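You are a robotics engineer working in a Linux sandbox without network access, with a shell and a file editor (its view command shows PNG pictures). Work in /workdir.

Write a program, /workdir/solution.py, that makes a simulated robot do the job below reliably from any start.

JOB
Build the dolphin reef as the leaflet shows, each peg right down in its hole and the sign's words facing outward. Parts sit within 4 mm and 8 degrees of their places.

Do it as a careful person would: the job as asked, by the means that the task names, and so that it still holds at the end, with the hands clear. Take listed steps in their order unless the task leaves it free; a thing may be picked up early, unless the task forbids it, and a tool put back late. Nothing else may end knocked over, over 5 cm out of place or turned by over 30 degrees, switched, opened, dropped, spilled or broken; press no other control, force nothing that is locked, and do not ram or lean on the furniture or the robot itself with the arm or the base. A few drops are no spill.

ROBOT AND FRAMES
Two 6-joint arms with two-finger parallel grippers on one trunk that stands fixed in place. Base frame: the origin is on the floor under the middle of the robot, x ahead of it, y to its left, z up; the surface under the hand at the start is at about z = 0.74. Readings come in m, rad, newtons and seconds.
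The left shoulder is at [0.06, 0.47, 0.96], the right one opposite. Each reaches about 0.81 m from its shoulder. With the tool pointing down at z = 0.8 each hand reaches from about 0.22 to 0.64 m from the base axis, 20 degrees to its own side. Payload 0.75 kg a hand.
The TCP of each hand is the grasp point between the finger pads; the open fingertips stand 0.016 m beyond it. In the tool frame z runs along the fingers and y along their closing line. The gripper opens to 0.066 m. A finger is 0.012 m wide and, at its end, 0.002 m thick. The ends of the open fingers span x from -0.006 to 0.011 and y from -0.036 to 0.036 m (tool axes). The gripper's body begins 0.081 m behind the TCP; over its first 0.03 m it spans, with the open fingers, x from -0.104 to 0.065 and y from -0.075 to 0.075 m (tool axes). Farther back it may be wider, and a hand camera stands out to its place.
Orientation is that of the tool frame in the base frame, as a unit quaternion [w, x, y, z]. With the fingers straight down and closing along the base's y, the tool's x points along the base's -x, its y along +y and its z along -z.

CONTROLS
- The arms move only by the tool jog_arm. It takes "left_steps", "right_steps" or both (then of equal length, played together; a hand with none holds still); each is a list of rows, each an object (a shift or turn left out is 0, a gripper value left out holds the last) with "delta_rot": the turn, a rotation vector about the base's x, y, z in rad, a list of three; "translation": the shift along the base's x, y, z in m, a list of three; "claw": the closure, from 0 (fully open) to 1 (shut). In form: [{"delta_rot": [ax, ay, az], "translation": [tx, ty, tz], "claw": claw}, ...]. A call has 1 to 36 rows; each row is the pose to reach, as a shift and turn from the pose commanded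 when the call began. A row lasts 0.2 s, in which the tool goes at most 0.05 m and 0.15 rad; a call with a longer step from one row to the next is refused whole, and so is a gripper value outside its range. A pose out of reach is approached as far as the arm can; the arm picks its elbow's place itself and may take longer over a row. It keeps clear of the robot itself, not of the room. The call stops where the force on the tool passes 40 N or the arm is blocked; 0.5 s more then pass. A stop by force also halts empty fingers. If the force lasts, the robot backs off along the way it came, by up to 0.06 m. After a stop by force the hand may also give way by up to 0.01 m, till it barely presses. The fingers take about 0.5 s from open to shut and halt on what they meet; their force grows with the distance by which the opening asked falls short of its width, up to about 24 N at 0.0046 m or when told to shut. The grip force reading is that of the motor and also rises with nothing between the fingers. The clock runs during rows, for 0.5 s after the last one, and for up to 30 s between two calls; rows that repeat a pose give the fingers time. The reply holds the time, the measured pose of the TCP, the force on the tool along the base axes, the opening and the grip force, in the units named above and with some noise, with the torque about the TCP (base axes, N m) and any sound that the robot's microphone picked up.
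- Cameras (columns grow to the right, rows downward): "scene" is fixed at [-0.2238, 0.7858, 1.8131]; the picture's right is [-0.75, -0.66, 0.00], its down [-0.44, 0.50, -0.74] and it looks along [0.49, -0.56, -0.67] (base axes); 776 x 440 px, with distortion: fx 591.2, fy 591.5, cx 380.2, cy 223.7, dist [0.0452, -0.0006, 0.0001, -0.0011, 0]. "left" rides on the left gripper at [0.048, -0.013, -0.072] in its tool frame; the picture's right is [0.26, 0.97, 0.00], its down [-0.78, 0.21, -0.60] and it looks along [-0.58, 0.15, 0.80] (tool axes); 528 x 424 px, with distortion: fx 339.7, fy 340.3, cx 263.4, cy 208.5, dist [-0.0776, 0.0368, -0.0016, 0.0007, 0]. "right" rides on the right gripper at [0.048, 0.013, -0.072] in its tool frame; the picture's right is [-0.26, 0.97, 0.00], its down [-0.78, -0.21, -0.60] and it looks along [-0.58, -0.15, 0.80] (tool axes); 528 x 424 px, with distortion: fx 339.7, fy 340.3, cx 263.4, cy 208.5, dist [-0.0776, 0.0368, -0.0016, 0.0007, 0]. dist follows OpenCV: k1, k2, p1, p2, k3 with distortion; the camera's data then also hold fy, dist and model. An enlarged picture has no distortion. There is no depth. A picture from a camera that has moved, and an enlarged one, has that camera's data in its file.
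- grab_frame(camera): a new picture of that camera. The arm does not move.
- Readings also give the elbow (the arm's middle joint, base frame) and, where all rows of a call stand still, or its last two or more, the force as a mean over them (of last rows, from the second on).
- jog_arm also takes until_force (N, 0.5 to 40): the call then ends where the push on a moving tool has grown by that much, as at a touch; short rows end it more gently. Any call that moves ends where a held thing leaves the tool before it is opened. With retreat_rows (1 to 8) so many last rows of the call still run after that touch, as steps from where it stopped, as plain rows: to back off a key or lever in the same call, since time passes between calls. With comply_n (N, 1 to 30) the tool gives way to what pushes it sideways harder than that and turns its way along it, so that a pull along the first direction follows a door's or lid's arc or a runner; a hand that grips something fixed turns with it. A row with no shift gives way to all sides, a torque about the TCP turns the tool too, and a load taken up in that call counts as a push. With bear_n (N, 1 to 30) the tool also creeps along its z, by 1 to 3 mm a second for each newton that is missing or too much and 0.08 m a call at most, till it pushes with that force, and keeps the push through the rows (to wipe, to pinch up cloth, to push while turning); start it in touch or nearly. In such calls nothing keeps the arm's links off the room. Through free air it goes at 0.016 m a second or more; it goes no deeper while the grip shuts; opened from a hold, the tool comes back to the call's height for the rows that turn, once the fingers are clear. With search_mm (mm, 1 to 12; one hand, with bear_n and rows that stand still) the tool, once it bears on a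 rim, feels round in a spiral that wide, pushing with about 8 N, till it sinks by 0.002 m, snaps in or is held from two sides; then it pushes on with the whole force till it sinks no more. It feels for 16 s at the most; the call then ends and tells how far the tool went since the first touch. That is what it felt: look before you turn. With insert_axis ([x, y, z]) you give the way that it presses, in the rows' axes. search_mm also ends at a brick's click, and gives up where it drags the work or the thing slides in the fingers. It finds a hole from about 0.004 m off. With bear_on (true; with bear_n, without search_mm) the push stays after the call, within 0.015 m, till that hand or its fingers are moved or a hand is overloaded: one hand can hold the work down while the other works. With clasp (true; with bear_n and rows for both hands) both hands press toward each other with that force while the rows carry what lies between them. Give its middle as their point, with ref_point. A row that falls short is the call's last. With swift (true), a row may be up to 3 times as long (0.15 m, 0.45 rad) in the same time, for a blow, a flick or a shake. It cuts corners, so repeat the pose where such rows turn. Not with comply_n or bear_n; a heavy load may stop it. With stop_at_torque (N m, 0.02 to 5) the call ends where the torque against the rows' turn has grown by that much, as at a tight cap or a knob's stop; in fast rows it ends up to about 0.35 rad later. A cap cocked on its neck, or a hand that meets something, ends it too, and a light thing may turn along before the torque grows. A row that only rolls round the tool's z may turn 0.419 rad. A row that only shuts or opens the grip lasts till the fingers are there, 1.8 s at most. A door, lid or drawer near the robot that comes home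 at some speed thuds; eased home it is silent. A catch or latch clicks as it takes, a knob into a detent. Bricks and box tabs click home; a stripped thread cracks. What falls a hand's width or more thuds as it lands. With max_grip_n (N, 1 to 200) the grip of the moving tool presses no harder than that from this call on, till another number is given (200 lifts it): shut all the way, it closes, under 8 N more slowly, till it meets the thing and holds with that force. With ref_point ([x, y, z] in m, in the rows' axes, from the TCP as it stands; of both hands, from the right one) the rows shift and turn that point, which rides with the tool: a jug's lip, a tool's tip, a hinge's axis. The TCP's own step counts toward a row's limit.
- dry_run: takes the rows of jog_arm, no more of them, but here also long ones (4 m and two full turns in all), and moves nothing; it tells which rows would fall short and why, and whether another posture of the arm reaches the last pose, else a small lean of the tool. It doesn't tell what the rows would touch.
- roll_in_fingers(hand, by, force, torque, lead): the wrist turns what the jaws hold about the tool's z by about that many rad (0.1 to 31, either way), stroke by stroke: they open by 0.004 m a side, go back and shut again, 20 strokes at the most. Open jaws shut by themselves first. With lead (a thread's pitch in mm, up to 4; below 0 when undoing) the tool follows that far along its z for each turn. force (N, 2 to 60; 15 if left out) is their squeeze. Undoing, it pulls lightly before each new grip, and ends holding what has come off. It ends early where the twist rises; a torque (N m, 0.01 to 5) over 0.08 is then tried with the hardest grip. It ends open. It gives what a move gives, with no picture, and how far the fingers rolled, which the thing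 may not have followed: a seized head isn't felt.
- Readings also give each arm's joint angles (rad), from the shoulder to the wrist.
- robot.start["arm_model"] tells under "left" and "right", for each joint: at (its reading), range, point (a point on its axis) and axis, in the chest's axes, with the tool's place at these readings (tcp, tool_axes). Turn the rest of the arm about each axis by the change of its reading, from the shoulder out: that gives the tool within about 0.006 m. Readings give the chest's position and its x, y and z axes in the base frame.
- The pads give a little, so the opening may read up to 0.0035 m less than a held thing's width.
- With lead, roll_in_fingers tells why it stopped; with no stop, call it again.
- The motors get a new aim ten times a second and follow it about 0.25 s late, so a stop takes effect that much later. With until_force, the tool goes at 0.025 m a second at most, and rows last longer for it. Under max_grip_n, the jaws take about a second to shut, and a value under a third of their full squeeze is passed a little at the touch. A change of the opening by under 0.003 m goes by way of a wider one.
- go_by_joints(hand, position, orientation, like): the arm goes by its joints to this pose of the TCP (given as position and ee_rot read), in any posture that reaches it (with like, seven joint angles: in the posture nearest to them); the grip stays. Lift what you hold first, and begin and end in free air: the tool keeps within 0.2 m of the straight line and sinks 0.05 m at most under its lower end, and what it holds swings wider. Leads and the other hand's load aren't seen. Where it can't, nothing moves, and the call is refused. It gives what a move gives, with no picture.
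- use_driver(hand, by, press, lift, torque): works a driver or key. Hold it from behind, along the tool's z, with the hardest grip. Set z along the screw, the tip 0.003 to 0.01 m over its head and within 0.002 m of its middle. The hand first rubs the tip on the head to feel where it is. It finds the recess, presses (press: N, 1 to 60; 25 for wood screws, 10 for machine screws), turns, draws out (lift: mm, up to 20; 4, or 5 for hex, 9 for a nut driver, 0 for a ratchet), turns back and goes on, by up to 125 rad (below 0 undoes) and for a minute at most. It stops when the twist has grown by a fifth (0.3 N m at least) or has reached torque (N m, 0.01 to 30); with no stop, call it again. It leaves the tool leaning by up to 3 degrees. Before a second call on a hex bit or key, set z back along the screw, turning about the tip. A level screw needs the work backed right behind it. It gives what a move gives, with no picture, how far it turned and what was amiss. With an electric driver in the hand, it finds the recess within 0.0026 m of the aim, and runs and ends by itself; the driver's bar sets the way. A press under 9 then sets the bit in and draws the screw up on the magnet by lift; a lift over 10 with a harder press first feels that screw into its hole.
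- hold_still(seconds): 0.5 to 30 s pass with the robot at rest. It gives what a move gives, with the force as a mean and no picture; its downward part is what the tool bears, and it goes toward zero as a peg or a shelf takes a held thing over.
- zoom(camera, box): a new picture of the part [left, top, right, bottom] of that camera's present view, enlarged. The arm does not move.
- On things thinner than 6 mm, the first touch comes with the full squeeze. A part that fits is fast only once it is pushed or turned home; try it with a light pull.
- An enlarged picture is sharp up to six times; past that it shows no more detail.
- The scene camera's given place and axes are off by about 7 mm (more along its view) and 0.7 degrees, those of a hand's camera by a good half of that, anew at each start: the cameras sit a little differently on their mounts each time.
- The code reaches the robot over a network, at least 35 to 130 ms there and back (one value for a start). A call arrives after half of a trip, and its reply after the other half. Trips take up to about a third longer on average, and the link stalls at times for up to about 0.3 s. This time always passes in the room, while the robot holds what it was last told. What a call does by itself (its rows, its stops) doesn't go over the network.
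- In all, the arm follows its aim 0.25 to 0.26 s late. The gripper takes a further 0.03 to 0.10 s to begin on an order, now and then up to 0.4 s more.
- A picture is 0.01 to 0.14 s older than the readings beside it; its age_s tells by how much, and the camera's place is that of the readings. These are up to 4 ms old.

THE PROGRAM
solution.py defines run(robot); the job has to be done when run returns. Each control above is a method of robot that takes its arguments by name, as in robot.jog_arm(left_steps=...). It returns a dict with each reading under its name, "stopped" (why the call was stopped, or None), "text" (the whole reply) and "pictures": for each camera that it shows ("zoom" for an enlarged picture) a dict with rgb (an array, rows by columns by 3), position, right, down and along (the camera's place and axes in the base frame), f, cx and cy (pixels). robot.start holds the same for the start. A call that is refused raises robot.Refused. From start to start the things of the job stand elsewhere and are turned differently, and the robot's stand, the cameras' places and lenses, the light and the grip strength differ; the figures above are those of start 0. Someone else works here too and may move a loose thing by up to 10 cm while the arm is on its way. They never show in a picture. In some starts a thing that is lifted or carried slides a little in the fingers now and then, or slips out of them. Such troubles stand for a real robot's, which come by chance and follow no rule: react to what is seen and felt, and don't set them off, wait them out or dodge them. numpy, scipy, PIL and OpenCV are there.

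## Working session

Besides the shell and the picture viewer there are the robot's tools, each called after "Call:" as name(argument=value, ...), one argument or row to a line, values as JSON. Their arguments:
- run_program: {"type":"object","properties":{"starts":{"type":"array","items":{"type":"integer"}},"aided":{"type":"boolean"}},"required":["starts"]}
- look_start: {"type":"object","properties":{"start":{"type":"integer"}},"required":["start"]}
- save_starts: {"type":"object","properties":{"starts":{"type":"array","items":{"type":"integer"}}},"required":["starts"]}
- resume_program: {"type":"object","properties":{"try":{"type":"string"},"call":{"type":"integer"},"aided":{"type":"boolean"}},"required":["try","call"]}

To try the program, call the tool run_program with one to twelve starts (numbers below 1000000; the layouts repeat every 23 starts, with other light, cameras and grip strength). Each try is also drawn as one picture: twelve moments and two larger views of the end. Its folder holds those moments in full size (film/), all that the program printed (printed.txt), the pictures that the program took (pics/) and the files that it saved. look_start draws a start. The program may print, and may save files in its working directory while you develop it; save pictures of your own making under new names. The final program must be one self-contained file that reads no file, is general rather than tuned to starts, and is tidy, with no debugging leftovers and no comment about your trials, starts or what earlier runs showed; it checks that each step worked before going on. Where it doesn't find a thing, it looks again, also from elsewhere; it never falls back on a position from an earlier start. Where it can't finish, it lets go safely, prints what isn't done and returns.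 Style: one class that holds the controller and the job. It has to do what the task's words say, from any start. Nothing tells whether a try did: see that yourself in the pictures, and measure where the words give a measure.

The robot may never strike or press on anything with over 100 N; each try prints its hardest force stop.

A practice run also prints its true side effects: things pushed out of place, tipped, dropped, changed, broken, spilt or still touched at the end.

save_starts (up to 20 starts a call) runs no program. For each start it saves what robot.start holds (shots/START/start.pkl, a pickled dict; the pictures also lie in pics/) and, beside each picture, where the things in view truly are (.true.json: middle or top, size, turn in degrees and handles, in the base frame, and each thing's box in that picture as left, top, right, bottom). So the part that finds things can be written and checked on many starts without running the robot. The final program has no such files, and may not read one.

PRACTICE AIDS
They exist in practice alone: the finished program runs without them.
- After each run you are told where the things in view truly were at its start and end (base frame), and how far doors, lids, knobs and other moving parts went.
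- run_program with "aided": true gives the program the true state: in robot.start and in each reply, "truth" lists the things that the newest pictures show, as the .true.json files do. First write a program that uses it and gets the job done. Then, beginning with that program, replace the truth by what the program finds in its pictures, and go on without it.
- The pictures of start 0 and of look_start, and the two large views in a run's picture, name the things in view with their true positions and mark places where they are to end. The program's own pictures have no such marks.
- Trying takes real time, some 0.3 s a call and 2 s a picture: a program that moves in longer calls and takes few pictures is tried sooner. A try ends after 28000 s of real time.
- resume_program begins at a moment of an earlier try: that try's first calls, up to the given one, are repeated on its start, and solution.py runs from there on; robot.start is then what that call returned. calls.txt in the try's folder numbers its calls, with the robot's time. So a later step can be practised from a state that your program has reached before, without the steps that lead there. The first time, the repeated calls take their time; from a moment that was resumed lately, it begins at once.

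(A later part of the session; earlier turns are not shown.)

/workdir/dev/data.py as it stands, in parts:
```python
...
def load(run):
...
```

Call:
run_program(
  starts=[148,149,150,151,152,153,154,155],
)

```text
start 148: the program ran to its end; ended at 1011 s after 526 calls; force stops 0; side effects: none; picture: runs/017_start148/film.png
truly, at the start (base frame, m): orange coral middle [0.454, 0.3, 0.779], turned -90.0 degrees; pink coral middle [0.454, 0.2, 0.774], turned -90.0 degrees; green seaweed middle [0.507, 0.421, 0.781], turned 131.0 degrees; tall wave middle [0.673, 0.348, 0.809], turned 91.0 degrees; medium wave middle [0.4, 0.142, 0.792], turned 102.0 degrees; short wave middle [0.364, 0.331, 0.775], turned -77.0 degrees; pegged turtle middle [0.338, -0.031, 0.759], turned 117.0 degrees; title sign middle [0.418, -0.346, 0.766], turned -98.0 degrees; large leaping dolphin middle [0.585, -0.417, 0.804], turned -98.0 degrees; medium leaping dolphin middle [0.508, -0.356, 0.802], turned -98.0 degrees; small leaping dolphin middle [0.49, -0.485, 0.798], turned -98.0 degrees; reef base middle [0.548, -0.058, 0.761], turned -90.0 degrees; drying board middle [0.494, -0.415, 0.764], turned -98.0 degrees
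truly, at the end (base frame, m): orange coral middle [0.611, -0.043, 0.801], turned -90.0 degrees; pink coral middle [0.537, -0.173, 0.796], turned -90.0 degrees; tall wave middle [0.604, -0.123, 0.838], turned -91.0 degrees; medium wave middle [0.577, 0.02, 0.822], turned -90.0 degrees; short wave middle [0.537, -0.085, 0.804], turned -90.0 degrees; pegged turtle middle [0.499, 0.006, 0.788], turned -90.0 degrees; title sign middle [0.479, -0.095, 0.788], turned -90.0 degrees; large leaping dolphin middle [0.604, -0.113, 0.923], turned -92.0 degrees; medium leaping dolphin middle [0.577, 0.028, 0.888], turned -90.0 degrees; small leaping dolphin middle [0.538, -0.078, 0.85], turned -90.0 degrees; hammer snout middle [0.459, 0.484, 0.747], turned -84.0 degrees; drying board middle [0.495, -0.415, 0.764], turned -98.0 degrees; side fin middle [0.459, 0.567, 0.748], turned -90.0 degrees; hinge pin middle [0.578, 0.494, 0.761], turned -90.0 degrees; hinge pin middle [0.578, 0.538, 0.761], turned -90.0 degrees; hinge pin middle [0.578, 0.582, 0.761], turned -90.0 degrees
The dolphin reef is built.
sea 1 l p1 65s | pincor 8 lr p1 91s | oracor 11 lr p1 82s | showav 9 lr p1 132s | medwav 9 lrl p1 129s | talwav 10 lr p1 96s | sig 1 r p2 72s | tur 2 r p1 72s | smadol 1 r p1 51s | meddol 5 r p1 54s | lardol 1 r p2 58s
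real 1582 s, cpu 187 s

start 149: the program ran to its end; ended at 881 s after 484 calls; force stops 0; side effects: none; picture: runs/017_start149/film.png
truly, at the start (base frame, m): orange coral middle [0.399, 0.281, 0.779], turned -89.0 degrees; pink coral middle [0.401, 0.181, 0.774], turned -89.0 degrees; green seaweed middle [0.371, 0.069, 0.781], turned 89.0 degrees; tall wave middle [0.485, 0.405, 0.809], turned 83.0 degrees; medium wave middle [0.661, 0.241, 0.749], turned 105.0 degrees; short wave middle [0.737, 0.278, 0.775], turned -56.0 degrees; pegged turtle middle [0.354, -0.509, 0.757], turned -2.0 degrees; title sign middle [0.379, -0.32, 0.766], turned -91.0 degrees; large leaping dolphin middle [0.553, -0.371, 0.804], turned -91.0 degrees; medium leaping dolphin middle [0.469, -0.319, 0.802], turned -91.0 degrees; small leaping dolphin middle [0.467, -0.449, 0.798], turned -91.0 degrees; drying board middle [0.463, -0.379, 0.764], turned -91.0 degrees; drying board middle [0.485, 0.233, 0.75], turned -89.0 degrees; reef base middle [0.548, -0.058, 0.761], turned -90.0 degrees
truly, at the end (base frame, m): orange coral middle [0.611, -0.043, 0.801], turned 90.0 degrees; pink coral middle [0.537, -0.173, 0.796], turned -90.0 degrees; green seaweed middle [0.541, 0.075, 0.81], turned 90.0 degrees; tall wave middle [0.604, -0.123, 0.838], turned -90.0 degrees; medium wave middle [0.577, 0.02, 0.822], turned -90.0 degrees; short wave middle [0.537, -0.085, 0.804], turned -90.0 degrees; pegged turtle middle [0.499, 0.006, 0.788], turned -90.0 degrees; title sign middle [0.479, -0.095, 0.788], turned -90.0 degrees; large leaping dolphin middle [0.604, -0.113, 0.923], turned -90.0 degrees; medium leaping dolphin middle [0.577, 0.028, 0.888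], turned -90.0 degrees; small leaping dolphin middle [0.537, -0.079, 0.85], turned -90.0 degrees; hammer snout middle [0.459, 0.485, 0.747], turned -84.0 degrees; drying board middle [0.466, -0.378, 0.764], turned -91.0 degrees; hinge pin middle [0.578, 0.494, 0.761], turned -90.0 degrees; hinge pin middle [0.578, 0.538, 0.761], turned -90.0 degrees; small back fin middle [0.632, 0.52, 0.772], turned -90.0 degrees
The dolphin reef is built.
sea 1 l p3 96s | pincor 5 r p1 54s | oracor 11 lr p1 83s | showav 11 lr p1 76s | medwav 14 lr p1 104s | talwav 8 lr p1 86s | sig 1 r p1 52s | tur 3 r p1 79s | smadol 1 r p1 45s | meddol 5 r p1 54s | lardol 0 r p1 49s
real 1451 s, cpu 156 s

start 150: the program ran to its end; ended at 1006 s after 511 calls; force stops 0; side effects: none; picture: runs/017_start150/film.png
truly, at the start (base frame, m): orange coral middle [0.443, 0.279, 0.779], turned -86.0 degrees; pink coral middle [0.45, 0.179, 0.774], turned -86.0 degrees; green seaweed middle [0.507, 0.412, 0.781], turned 76.0 degrees; tall wave middle [0.409, 0.411, 0.809], turned -37.0 degrees; medium wave middle [0.702, 0.33, 0.792], turned 101.0 degrees; short wave middle [0.677, 0.156, 0.775], turned -72.0 degrees; pegged turtle middle [0.478, -0.504, 0.759], turned 112.0 degrees; title sign middle [0.525, -0.371, 0.766], turned -83.0 degrees; large leaping dolphin middle [0.705, -0.399, 0.804], turned -83.0 degrees; medium leaping dolphin middle [0.615, -0.359, 0.802], turned -83.0 degrees; small leaping dolphin middle [0.629, -0.488, 0.798], turned -83.0 degrees; reef base middle [0.548, -0.058, 0.761], turned -90.0 degrees; drying board middle [0.532, 0.236, 0.75], turned -86.0 degrees
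truly, at the end (base frame, m): orange coral middle [0.611, -0.043, 0.801], turned 90.0 degrees; pink coral middle [0.537, -0.173, 0.796], turned -90.0 degrees; green seaweed middle [0.541, 0.075, 0.81], turned -90.0 degrees; tall wave middle [0.604, -0.123, 0.838], turned -90.0 degrees; medium wave middle [0.577, 0.02, 0.822], turned -90.0 degrees; short wave middle [0.537, -0.085, 0.804], turned -90.0 degrees; pegged turtle middle [0.499, 0.006, 0.788], turned -87.0 degrees; title sign middle [0.479, -0.095, 0.788], turned -90.0 degrees; large leaping dolphin middle [0.604, -0.113, 0.923], turned -90.0 degrees; medium leaping dolphin middle [0.577, 0.028, 0.888], turned -90.0 degrees; small leaping dolphin middle [0.538, -0.079, 0.85], turned -90.0 degrees; hammer snout middle [0.459, 0.484, 0.747], turned -84.0 degrees; hinge pin middle [0.578, 0.494, 0.761], turned -90.0 degrees; hinge pin middle [0.578, 0.538, 0.761], turned -90.0 degrees; hinge pin middle [0.578, 0.582, 0.761], turned -90.0 degrees; small back fin middle [0.632, 0.52, 0.772], turned -90.0 degrees
The dolphin reef is built.
sea 1 l p1 73s | pincor 8 lr p1 123s | oracor 11 lr p2 94s | showav 12 lr p2 123s | medwav 12 lr p1 112s | talwav 8 lr p1 91s | sig 0 r p1 55s | tur 3 r p1 84s | smadol 3 r p1 50s | meddol 3 r p1 58s | lardol 3 r p1 45s
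real 1570 s, cpu 158 s

start 151: the program ran to its end; ended at 797 s after 421 calls; force stops 0; side effects: none; picture: runs/017_start151/film.png
truly, at the start (base frame, m): orange coral middle [0.437, 0.333, 0.779], turned -87.0 degrees; pink coral middle [0.441, 0.233, 0.774], turned -87.0 degrees; green seaweed middle [0.686, 0.24, 0.781], turned 157.0 degrees; tall wave middle [0.578, 0.459, 0.809], turned -48.0 degrees; medium wave middle [0.45, 0.446, 0.792], turned 148.0 degrees; short wave middle [0.391, 0.125, 0.775], turned -104.0 degrees; pegged turtle middle [0.278, -0.021, 0.759], turned 70.0 degrees; title sign middle [0.415, -0.346, 0.766], turned -62.0 degrees; large leaping dolphin middle [0.592, -0.305, 0.804], turned -62.0 degrees; medium leaping dolphin middle [0.494, -0.302, 0.802], turned -62.0 degrees; small leaping dolphin middle [0.555, -0.416, 0.798], turned -62.0 degrees; drying board middle [0.524, 0.287, 0.75], turned -87.0 degrees; reef base middle [0.548, -0.008, 0.761], turned -90.0 degrees; drying board middle [0.518, -0.357, 0.764], turned -62.0 degrees; hammer snout middle [0.459, 0.535, 0.747], turned -84.0 degrees
truly, at the end (base frame, m): orange coral middle [0.611, 0.007, 0.801], turned 90.0 degrees; pink coral middle [0.537, -0.123, 0.796], turned 90.0 degrees; green seaweed middle [0.541, 0.125, 0.81], turned 90.0 degrees; tall wave middle [0.604, -0.073, 0.838], turned -89.0 degrees; medium wave middle [0.577, 0.07, 0.822], turned -90.0 degrees; short wave middle [0.537, -0.035, 0.804], turned -90.0 degrees; pegged turtle middle [0.499, 0.056, 0.788], turned -90.0 degrees; title sign middle [0.479, -0.045, 0.788], turned -90.0 degrees; large leaping dolphin middle [0.604, -0.063, 0.923], turned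 -89.0 degrees; medium leaping dolphin middle [0.577, 0.078, 0.888], turned -90.0 degrees; small leaping dolphin middle [0.537, -0.028, 0.85], turned -90.0 degrees; hammer snout middle [0.459, 0.535, 0.747], turned -84.0 degrees; drying board middle [0.518, -0.357, 0.764], turned -62.0 degrees; side fin middle [0.459, 0.617, 0.748], turned -90.0 degrees; hinge pin middle [0.578, 0.544, 0.761], turned -90.0 degrees; hinge pin middle [0.578, 0.588, 0.761], turned -90.0 degrees
The dolphin reef is built.
sea 1 l p1 57s | pincor 8 lr p1 79s | oracor 6 l p1 50s | showav 1 r p1 57s | medwav 4 l p1 66s | talwav 9 lr p1 90s | sig 0 r p1 61s | tur 3 l p1 76s | smadol 2 r p1 61s | meddol 5 r p1 53s | lardol 3 r p1 42s
real 1334 s, cpu 158 s

start 152: the program ran to its end; ended at 1078 s after 555 calls; force stops 0; side effects: none; picture: runs/017_start152/film.png
truly, at the start (base frame, m): orange coral middle [0.454, 0.3, 0.779], turned -90.0 degrees; pink coral middle [0.454, 0.2, 0.774], turned -90.0 degrees; green seaweed middle [0.531, 0.427, 0.781], turned 5.0 degrees; tall wave middle [0.449, 0.403, 0.809], turned -11.0 degrees; medium wave middle [0.714, 0.299, 0.792], turned 152.0 degrees; short wave middle [0.395, 0.184, 0.775], turned 65.0 degrees; pegged turtle middle [0.311, -0.542, 0.755], turned -114.0 degrees; title sign middle [0.316, -0.356, 0.766], turned -71.0 degrees; large leaping dolphin middle [0.497, -0.346, 0.804], turned -71.0 degrees; medium leaping dolphin middle [0.401, -0.325, 0.802], turned -71.0 degrees; small leaping dolphin middle [0.442, -0.448, 0.798], turned -71.0 degrees; reef base middle [0.548, -0.058, 0.761], turned -90.0 degrees; drying board middle [0.539, 0.25, 0.75], turned -90.0 degrees; drying board middle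 [0.415, -0.384, 0.764], turned -71.0 degrees
truly, at the end (base frame, m): orange coral middle [0.611, -0.043, 0.801], turned 90.0 degrees; pink coral middle [0.537, -0.173, 0.796], turned 90.0 degrees; green seaweed middle [0.541, 0.075, 0.81], turned 90.0 degrees; tall wave middle [0.604, -0.123, 0.838], turned -91.0 degrees; medium wave middle [0.577, 0.02, 0.822], turned -89.0 degrees; short wave middle [0.537, -0.085, 0.804], turned -90.0 degrees; pegged turtle middle [0.499, 0.006, 0.788], turned -90.0 degrees; title sign middle [0.479, -0.095, 0.788], turned -90.0 degrees; large leaping dolphin middle [0.605, -0.113, 0.923], turned -92.0 degrees; medium leaping dolphin middle [0.577, 0.028, 0.888], turned -90.0 degrees; small leaping dolphin middle [0.537, -0.078, 0.85], turned -91.0 degrees; drying board middle [0.416, -0.384, 0.764], turned -71.0 degrees; hammer snout middle [0.459, 0.484, 0.747], turned -84.0 degrees; side fin middle [0.459, 0.567, 0.748], turned -90.0 degrees; hinge pin middle [0.578, 0.494, 0.761], turned -90.0 degrees; hinge pin middle [0.578, 0.538, 0.761], turned -90.0 degrees
[288] Trouble: there is no room for the right arm.
[295] Trouble: there is no room for the right arm.
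[303] Trouble: there is no room for the right arm.
[404] Trouble: the left hand has no good hold of the turtle.
The dolphin reef is built.
sea 2 l p1 59s | pincor 8 lr p3 120s | oracor 11 lr p1 70s | showav 8 lr p1 87s | medwav 14 lr p1 94s | talwav 8 lr p0 42s | talwav 0 r p0 6s | talwav 0 r p0 9s | talwav 3 r p1 62s | sig 1 r p1 62s | tur 15 rl p0 73s | tur 0 lr p1 109s | smadol 1 r p1 53s | meddol 5 r p1 52s | lardol 0 r p1 44s
real 1694 s, cpu 208 s

start 153: the program ran to its end; ended at 879 s after 464 calls; force stops 0; side effects: none; picture: runs/017_start153/film.png
truly, at the start (base frame, m): orange coral middle [0.447, 0.304, 0.779], turned -88.0 degrees; pink coral middle [0.451, 0.204, 0.774], turned -88.0 degrees; green seaweed middle [0.563, 0.134, 0.781], turned -162.0 degrees; tall wave middle [0.316, 0.215, 0.762], turned 173.0 degrees; medium wave middle [0.607, 0.422, 0.792], turned -171.0 degrees; short wave middle [0.294, 0.034, 0.775], turned -26.0 degrees; pegged turtle middle [0.388, -0.046, 0.759], turned -81.0 degrees; title sign middle [0.41, -0.3, 0.766], turned -117.0 degrees; large leaping dolphin middle [0.544, -0.423, 0.804], turned -117.0 degrees; medium leaping dolphin middle [0.491, -0.34, 0.802], turned -117.0 degrees; small leaping dolphin middle [0.431, -0.455, 0.798], turned -117.0 degrees; reef base middle [0.548, -0.058, 0.761], turned -90.0 degrees; drying board middle [0.459, -0.391, 0.764], turned -117.0 degrees
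truly, at the end (base frame, m): orange coral middle [0.611, -0.043, 0.801], turned -90.0 degrees; pink coral middle [0.537, -0.173, 0.796], turned 90.0 degrees; green seaweed middle [0.541, 0.075, 0.81], turned 90.0 degrees; tall wave middle [0.604, -0.123, 0.838], turned -91.0 degrees; medium wave middle [0.577, 0.02, 0.822], turned -90.0 degrees; short wave middle [0.537, -0.085, 0.804], turned -90.0 degrees; pegged turtle middle [0.499, 0.005, 0.788], turned -90.0 degrees; title sign middle [0.479, -0.095, 0.788], turned -90.0 degrees; large leaping dolphin middle [0.605, -0.113, 0.923], turned -91.0 degrees; medium leaping dolphin middle [0.577, 0.028, 0.888], turned -89.0 degrees; small leaping dolphin middle [0.537, -0.078, 0.85], turned -91.0 degrees; drying board middle [0.46, -0.388, 0.764], turned -118.0 degrees; hammer snout middle [0.459, 0.485, 0.747], turned -84.0 degrees; side fin middle [0.459, 0.567, 0.748], turned -90.0 degrees; hinge pin middle [0.578, 0.494, 0.761], turned -90.0 degrees; hinge pin middle [0.578, 0.538, 0.761], turned -90.0 degrees
The dolphin reef is built.
sea 2 l p2 75s | pincor 8 lr p1 87s | oracor 11 lr p1 77s | showav 1 r p1 62s | medwav 4 l p1 78s | talwav 8 lr p1 88s | sig 1 r p1 53s | tur 1 r p1 66s | smadol 1 r p1 49s | meddol 7 r p2 70s | lardol 1 r p1 47s
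real 1463 s, cpu 192 s

start 154: the program ran to its end; ended at 1083 s after 578 calls; force stops 0; side effects: none; picture: runs/017_start154/film.png
truly, at the start (base frame, m): orange coral middle [0.441, 0.279, 0.779], turned -89.0 degrees; pink coral middle [0.443, 0.178, 0.774], turned -89.0 degrees; green seaweed middle [0.329, 0.078, 0.781], turned 31.0 degrees; tall wave middle [0.241, 0.142, 0.809], turned -61.0 degrees; medium wave middle [0.676, 0.308, 0.792], turned 84.0 degrees; short wave middle [0.523, 0.407, 0.775], turned -118.0 degrees; pegged turtle middle [0.27, -0.361, 0.759], turned 22.0 degrees; title sign middle [0.499, -0.344, 0.766], turned -85.0 degrees; large leaping dolphin middle [0.678, -0.375, 0.804], turned -85.0 degrees; medium leaping dolphin middle [0.589, -0.333, 0.802], turned -85.0 degrees; small leaping dolphin middle [0.601, -0.463, 0.798], turned -85.0 degrees; reef base middle [0.548, -0.058, 0.761], turned -90.0 degrees; drying board middle [0.59, -0.394, 0.764], turned -85.0 degrees; drying board middle [0.527, 0.231, 0.75], turned -89.0 degrees
truly, at the end (base frame, m): orange coral middle [0.611, -0.043, 0.801], turned -90.0 degrees; pink coral middle [0.537, -0.173, 0.796], turned -90.0 degrees; green seaweed middle [0.541, 0.075, 0.81], turned 90.0 degrees; tall wave middle [0.604, -0.123, 0.838], turned -89.0 degrees; medium wave middle [0.577, 0.02, 0.822], turned -89.0 degrees; short wave middle [0.537, -0.085, 0.804], turned -90.0 degrees; pegged turtle middle [0.499, 0.006, 0.788], turned -91.0 degrees; title sign middle [0.479, -0.095, 0.788], turned -90.0 degrees; large leaping dolphin middle [0.604, -0.113, 0.923], turned -89.0 degrees; medium leaping dolphin middle [0.577, 0.028,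 0.888], turned -89.0 degrees; small leaping dolphin middle [0.537, -0.078, 0.85], turned -91.0 degrees; hammer snout middle [0.459, 0.484, 0.747], turned -84.0 degrees; side fin middle [0.459, 0.567, 0.748], turned -90.0 degrees; hinge pin middle [0.578, 0.494, 0.761], turned -90.0 degrees; hinge pin middle [0.578, 0.538, 0.761], turned -90.0 degrees; hinge pin middle [0.578, 0.582, 0.761], turned -90.0 degrees
[399] Trouble: the right arm cannot reach that far.
[417] Trouble: the left hand has no good hold of the turtle.
The dolphin reef is built.
sea 1 l p2 61s | pincor 8 lr p1 101s | oracor 11 lr p3 115s | showav 9 lr p4 111s | medwav 13 lr p1 97s | talwav 2 r p1 66s | sig 0 r p1 49s | tur 2 r p0 47s | tur 0 l p0 42s | tur 0 lr p1 128s | smadol 1 r p1 46s | meddol 4 r p1 54s | lardol 3 r p1 51s
real 1700 s, cpu 187 s

start 155: the program ran to its end; ended at 928 s after 492 calls; force stops 0; side effects: none; picture: runs/017_start155/film.png
truly, at the start (base frame, m): orange coral middle [0.441, 0.277, 0.779], turned -90.0 degrees; pink coral middle [0.441, 0.176, 0.774], turned -90.0 degrees; green seaweed middle [0.728, 0.384, 0.781], turned -9.0 degrees; tall wave middle [0.332, 0.135, 0.809], turned -21.0 degrees; medium wave middle [0.32, 0.308, 0.749], turned 84.0 degrees; short wave middle [0.699, 0.308, 0.775], turned -43.0 degrees; pegged turtle middle [0.378, -0.192, 0.759], turned 33.0 degrees; title sign middle [0.475, -0.395, 0.766], turned -72.0 degrees; large leaping dolphin middle [0.656, -0.386, 0.804], turned -72.0 degrees; medium leaping dolphin middle [0.56, -0.365, 0.802], turned -72.0 degrees; small leaping dolphin middle [0.6, -0.489, 0.798], turned -72.0 degrees; reef base middle [0.548, -0.058, 0.761], turned -90.0 degrees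; drying board middle [0.526, 0.227, 0.75], turned -90.0 degrees
truly, at the end (base frame, m): orange coral middle [0.611, -0.043, 0.801], turned -90.0 degrees; pink coral middle [0.537, -0.173, 0.796], turned -90.0 degrees; green seaweed middle [0.541, 0.075, 0.81], turned -90.0 degrees; tall wave middle [0.604, -0.123, 0.838], turned -90.0 degrees; medium wave middle [0.577, 0.02, 0.822], turned -90.0 degrees; short wave middle [0.537, -0.085, 0.804], turned -90.0 degrees; pegged turtle middle [0.499, 0.006, 0.788], turned -90.0 degrees; title sign middle [0.479, -0.095, 0.788], turned -90.0 degrees; large leaping dolphin middle [0.604, -0.113, 0.923], turned -90.0 degrees; medium leaping dolphin middle [0.577, 0.028, 0.888], turned -90.0 degrees; small leaping dolphin middle [0.537, -0.079, 0.85], turned -90.0 degrees; hammer snout middle [0.459, 0.485, 0.747], turned -84.0 degrees; hinge pin middle [0.578, 0.494, 0.761], turned -90.0 degrees; hinge pin middle [0.578, 0.538, 0.761], turned -90.0 degrees; hinge pin middle [0.578, 0.582, 0.761], turned -90.0 degrees; drying board middle [0.574, -0.423, 0.764], turned -72.0 degrees
The dolphin reef is built.
sea 2 l p1 52s | pincor 8 lr p3 119s | oracor 11 lr p1 78s | showav 8 lr p1 123s | medwav 10 l p2 83s | talwav 3 r p1 68s | sig 0 r p1 60s | tur 3 r p1 64s | smadol 3 r p1 69s | meddol 4 r p1 56s | lardol 3 r p1 42s
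real 1490 s, cpu 165 s
```

```bash
cd /workdir; grep -h -B12 -m1 "FAILED" runs/017_start152/dev.txt | grep -v " all " | cut -c1-190; echo ...; awk '/^\[288 /,/^\[318 /' runs/017_start152/dev.txt | grep -v " all \|fit#" | cut -c1-150; echo; awk '/INSTALL turtle/{p=1} /INSTALL small/{p=0} p' runs/017_start154/dev.txt | grep -v " all \|line \|agree" | cut -c1-210 | head -50
```

```text
[282 533s]   closed 17.00 of 18.00 [-0.2  0.  -1.8  0.  -0.2  0. ]
[284 536s]   fit#258 l tall wave 0.49 [ 0.1 -0.8  0.  -0.4  0.1  0.2]
[284 536s]   fit#259 l tall wave 0.51 [ 0.1 -0.9 -0.  -0.4  0.1  0.2]
[284 536s]   hold [ 0.  -0.  -1.7 -0.4 -0.2  0.2] 17.00
[285 544s]   travel right [ 2. -3. 17.  0. 15.  0.] gap 30 0.1s
[286 550s]   travel left [13.  3. 15. -5. 10.  5.] gap 30 0.1s
[287 550s]   fit#262 l tall wave 0.64 [-0.   0.5  0.1  0.2 -0.   1.5]
[287 550s]   hold [-0.1 -0.1 -1.6  0.2 -0.2  1.5] 17.00
[287 550s]  grasp right tall wave at [-1.   0.  33.4] z [-0.9  0.  -0.5] y [ 0. -1. -0.] open 38.00
[288 551s]   closed 37.70 of 18.00 
[288 551s] FAILED next_part Trouble('there is no room for the right arm') ['f', 'next_part', 'install', 'install', 'hand_over', 'grasp', 'grasp', 'travel', 'travel', 'route']
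...
[288 551s]   closed 37.70 of 18.00 
[288 551s] FAILED next_part Trouble('there is no room for the right arm') ['f', 'next_part', 'install', 'install', 'hand_over', 'grasp', 'grasp', 'tra
[288 551s] RECOVER True
[292 555s]   hold [-0.1 -0.1 -1.5  0.2 -0.2  1.5] 17.00
[292 555s] INSTALL tall wave
[293 559s]   travel left [ 9.  3. 15.  3.  9. -4.] gap 30 0.0s
[294 559s]   hold [-0.2 -0.  -1.6 -0.4 -0.3 -0. ] 17.00
[294 559s]  grasp right tall wave at [-1.   0.  33.4] z [-0.9  0.  -0.5] y [ 0. -1. -0.] open 38.00
[295 561s]   closed 37.70 of 18.00 
[295 561s] FAILED next_part Trouble('there is no room for the right arm') ['f', 'next_part', 'install', 'install', 'hand_over', 'grasp', 'grasp', 'tra
[295 561s] RECOVER True
[299 565s]   hold [-0.2 -0.  -1.7 -0.4 -0.4  0.1] 17.00
[299 565s] INSTALL tall wave
[301 572s]   travel left [  9.   4.  12.   3.  12. -20.] gap 30 0.1s
[302 572s]   hold [-0.2 -0.1 -1.6  0.  -0.3  1.5] 17.00
[302 572s]  grasp right tall wave at [-1.   0.  33.4] z [-0.9  0.  -0.5] y [ 0. -1. -0.] open 38.00
[303 574s]   closed 37.70 of 18.00 
[303 574s] FAILED next_part Trouble('there is no room for the right arm') ['f', 'next_part', 'install', 'install', 'hand_over', 'grasp', 'grasp', 'tra
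[303 574s] RECOVER False
[307 578s]   hold [-0.3 -0.  -1.4 -0.  -0.2  1.2] 17.00
[307 578s]  LAY left
[309 585s]   travel left [ 8.  3. 16.  0. 12. -2.] gap 30 0.1s
[312 592s] INSTALL tall wave
[312 592s]  inspect tall wave
[313 596s]   travel left [14.  5. 15. -6. 15. 16.] gap 30 0.1s
[316 598s]   agree tall wave 0.79
[316 598s]  plan_pick 2.93 right 3.0s
[316 598s]  grasp right tall wave at [-2.5  0.  62. ] z [ 0.   0.8 -0.6] y [-1. -0. -0.] open 45.00
[318 608s]   travel left [ 0. -3. 17.  0. 15.  0.] gap 30 0.1s

[379 674s] INSTALL turtle
[379 674s]  inspect turtle
[380 679s]   travel right [ -2.   4.  18.   3.  16. -19.] gap 30 0.1s
[383 680s]   fit#319 r turtle 0.61 [ 1.   1.3  0.6 -0.   0.1 -0.2]
[383 680s]  plan_pick 2.02 right 3.5s
[383 680s]  grasp right turtle at [-3.5  0.  11. ] z [-0.5  0.  -0.9] y [0. 1. 0.] open 56.00
[386 692s]   travel right [ 4.  4. 20.  0. 13.  1.] gap 30 0.1s
[387 692s]   fit#322 r turtle 0.65 [-0.7  0.2  0.9  0.   0.2  0.2]
[390 696s]   fit#325 r turtle 0.61 [-0.4  0.2  0.2  0.   0.  -0.1]
[391 697s]   closed 34.60 of 36.00 [-1.3  0.  -1.3  0.  -0.   0. ]
[393 700s]   fit#328 r turtle 0.63 [ 0.1  0.2  0.2  0.4  1.  -0.3]
[393 700s]   hold [-1.1 -0.1 -1.   0.5 -1.  -0. ] 34.60
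[394 708s]   travel left [ 0. -3. 17.  0. 15.  0.] gap 30 0.1s
[396 715s]   travel right [ 7. 10.  8.  4. 11. 22.] gap 22 0.3s
[397 721s]   travel left [ 4.  8. 15. 15. 11. -7.] gap 27 0.1s
[399 721s]   fit#333 r turtle 0.13 [0. 0. 0. 0. 0. 0.]
[399 721s]   fit#334 r turtle 0.39 [-0.2  3.6 -1.  14.  -0.6 -3.5]
[399 721s]   hold [-0.7 -0.7 -2.6 14.4 -0.3  3.8] 33.30
[399 721s] FAILED next_part Trouble('the right arm cannot reach that far') ['f', 'next_part', 'install', 'install', 'insert', 'move_peg', 'move_peg', 'glide', 'follow']
[399 721s] RECOVER True
[403 726s]   fit#337 r turtle 0.42 [ 0.   0.3  0.3  1.   0.3 -0. ]
[403 726s]   fit#338 r turtle 0.40 [ 0.   0.3  0.3  1.1  0.3 -0. ]
[403 726s]   hold [-0.8 -0.8 -2.3 15.3 -0.6  4.3] 33.30
[403 726s] INSTALL turtle
[404 739s]   travel left [ 0. -3. 17.  0. 15.  0.] gap 30 0.1s
[407 750s]   travel right [  8.   5.  14.   8.  11. -19.] gap 30 0.2s
[408 750s]   fit#341 r turtle 0.62 [-0.1 -0.   0.   0.2  0.  -0.2]
[408 750s]   hold [-0.8 -0.7 -2.4 15.5 -0.7  4.2] 33.30
[408 750s]  grasp left turtle at [-3.8  0.  -5.6] z [-0.9  0.   0.3] y [0. 1. 0.] open 28.00
[412 762s]   travel left [ 13.   2.  18.  -7.   7. -19.] gap 30 0.1s
[413 762s]   fit#344 l turtle 0.45 [-0.3 -0.3  0.2 -0.1 -0.7  0.1]
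[416 766s]   fit#347 l turtle 0.52 [ 0.6  0.2 -0.4  0.2 -0.5  0.2]
[417 768s]   closed 10.90 of 8.00 
[417 768s] FAILED next_part Trouble('the left hand has no good hold of the turtle') ['f', 'next_part', 'install', 'install', 'hand_over', 'grasp', 'grasp']
[417 768s] RECOVER True
[423 775s]   fit#350 r turtle 0.62 [-0.1  0.1 -0.1  0.4  1.  -0.4]
[423 775s]   hold [-0.8 -0.8 -2.4 15.9 -0.6  4.4] 33.30
[423 775s] INSTALL turtle
[426 794s]   travel left [ 0. -3. 17.  0. 15.  0.] gap 30 0.1s
[427 796s]   travel right [  8.   4.  17.  12.   9. -23.] gap 30 0.1s
[428 796s]   fit#353 r turtle 0.63 [ 0.1 -0.1 -0.   0.  -0.4 -0.1]
[428 796s]   hold [-0.8 -0.7 -2.4 16.  -0.2  4.2] 33.30
[428 796s]  grasp left turtle at [-3.6  0.  -5.3] z [-0.9  0.   0.4] y [0. 1. 0.] open 28.00
[432 808s]   travel left [ 13.   2.  17.  -8.   9. -22.] gap 30 0.1s
[433 808s]   fit#356 l turtle 0.49 [-0.   0.2 -0.1 -0.1 -0.4  0.1]
[436 812s]   fit#359 l turtle 0.46 [ 0.1 -0.1 -0.   0.  -0.2 -0. ]
[437 814s]   closed 7.00 of 8.00 [-2.1  0.   1.   0.   0.2  0. ]
[440 818s]   fit#362 l turtle 0.50 [ 0.5  0.1 -0.5 -0.3  1.3 -0.5]
[440 818s]   fit#363 l turtle 0.50 [ 0.4  0.1 -0.5 -0.2  1.3 -0.4]
[440 818s]   hold [-1.9 -0.1  1.5  0.6 -1.1 -0. ] 7.00
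```

```bash
cd /workdir && grep "forget" runs/01[567]_*/dev.txt | grep -v "by locate" | cut -c6-; cat > tmp/snd.py <<'E'
import pickle,glob,sys,re
for d in sorted(sum([glob.glob('runs/'+a) for a in sys.argv[1:]],[])):
    L=pickle.load(open(d+'/log.pkl','rb')); o=[]
    for i,(n,k,r) in enumerate(L):
        for key,v in r.items():
            if 'sound' in key or 'hear' in key: o.append((i,v))
    print(d[5:],o)
print(L[5][2].keys())
E
./py tmp/snd.py '01[567]*' | cut -c1-400
```

```text
015_start118/dev.txt:[60 111s]  forget pink coral by inspect
015_start118/dev.txt:[130 236s]  forget orange coral by inspect
015_start126/dev.txt:[77 142s]  forget pink coral by inspect
015_start126/dev.txt:[105 204s]  forget pink coral by recover
015_start126/dev.txt:[177 341s]  forget orange coral by inspect
016_start140/dev.txt:[12 35s]  forget tall wave by review
017_start148/dev.txt:[157 330s]  forget short wave by inspect
017_start150/dev.txt:[15 61s]  forget short wave by review
017_start153/dev.txt:[32 101s]  forget short wave by review
017_start154/dev.txt:[17 63s]  forget short wave by review
017_start154/dev.txt:[17 63s]  forget tall wave by review
015_start115 []
015_start118 []
015_start119 []
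015_start126 []
016_start138 []
016_start140 []
016_start141 []
016_start143 []
016_start144 []
016_start145 []
016_start146 []
016_start147 []
017_start148 []
017_start149 []
017_start150 []
017_start151 []
017_start152 []
017_start153 []
017_start154 []
017_start155 []
dict_keys(['stopped', 'text', '0.96 times; it has an f, cx and cy of its own', 'pictures'])
```

```bash
cd /workdir && wc -l src/*.py && cat mk && ls runs | tail -20
```

```text
   332 src/a_geom.py
    93 src/b_kit.py
   200 src/c_vision.py
   250 src/d_arms.py
   225 src/e_belief.py
   117 src/f_motion.py
   128 src/g_plan.py
   249 src/h_find.py
   301 src/i_job.py
     4 src/z_run.py
  1899 total
#!/bin/bash
cd /workdir; if [ -z "$1" ]; then cat src/*.py > solution.py; else cat src/[a-y]*.py dev/harness.py $(for a in "$@"; do echo dev/$a.py; done) > solution.py; fi; python3 -m py_compile solution.py; wc -l solution.py
015_start115
015_start118
015_start119
015_start126
016_start138
016_start140
016_start141
016_start143
016_start144
016_start145
016_start146
016_start147
017_start148
017_start149
017_start150
017_start151
017_start152
017_start153
017_start154
017_start155
```

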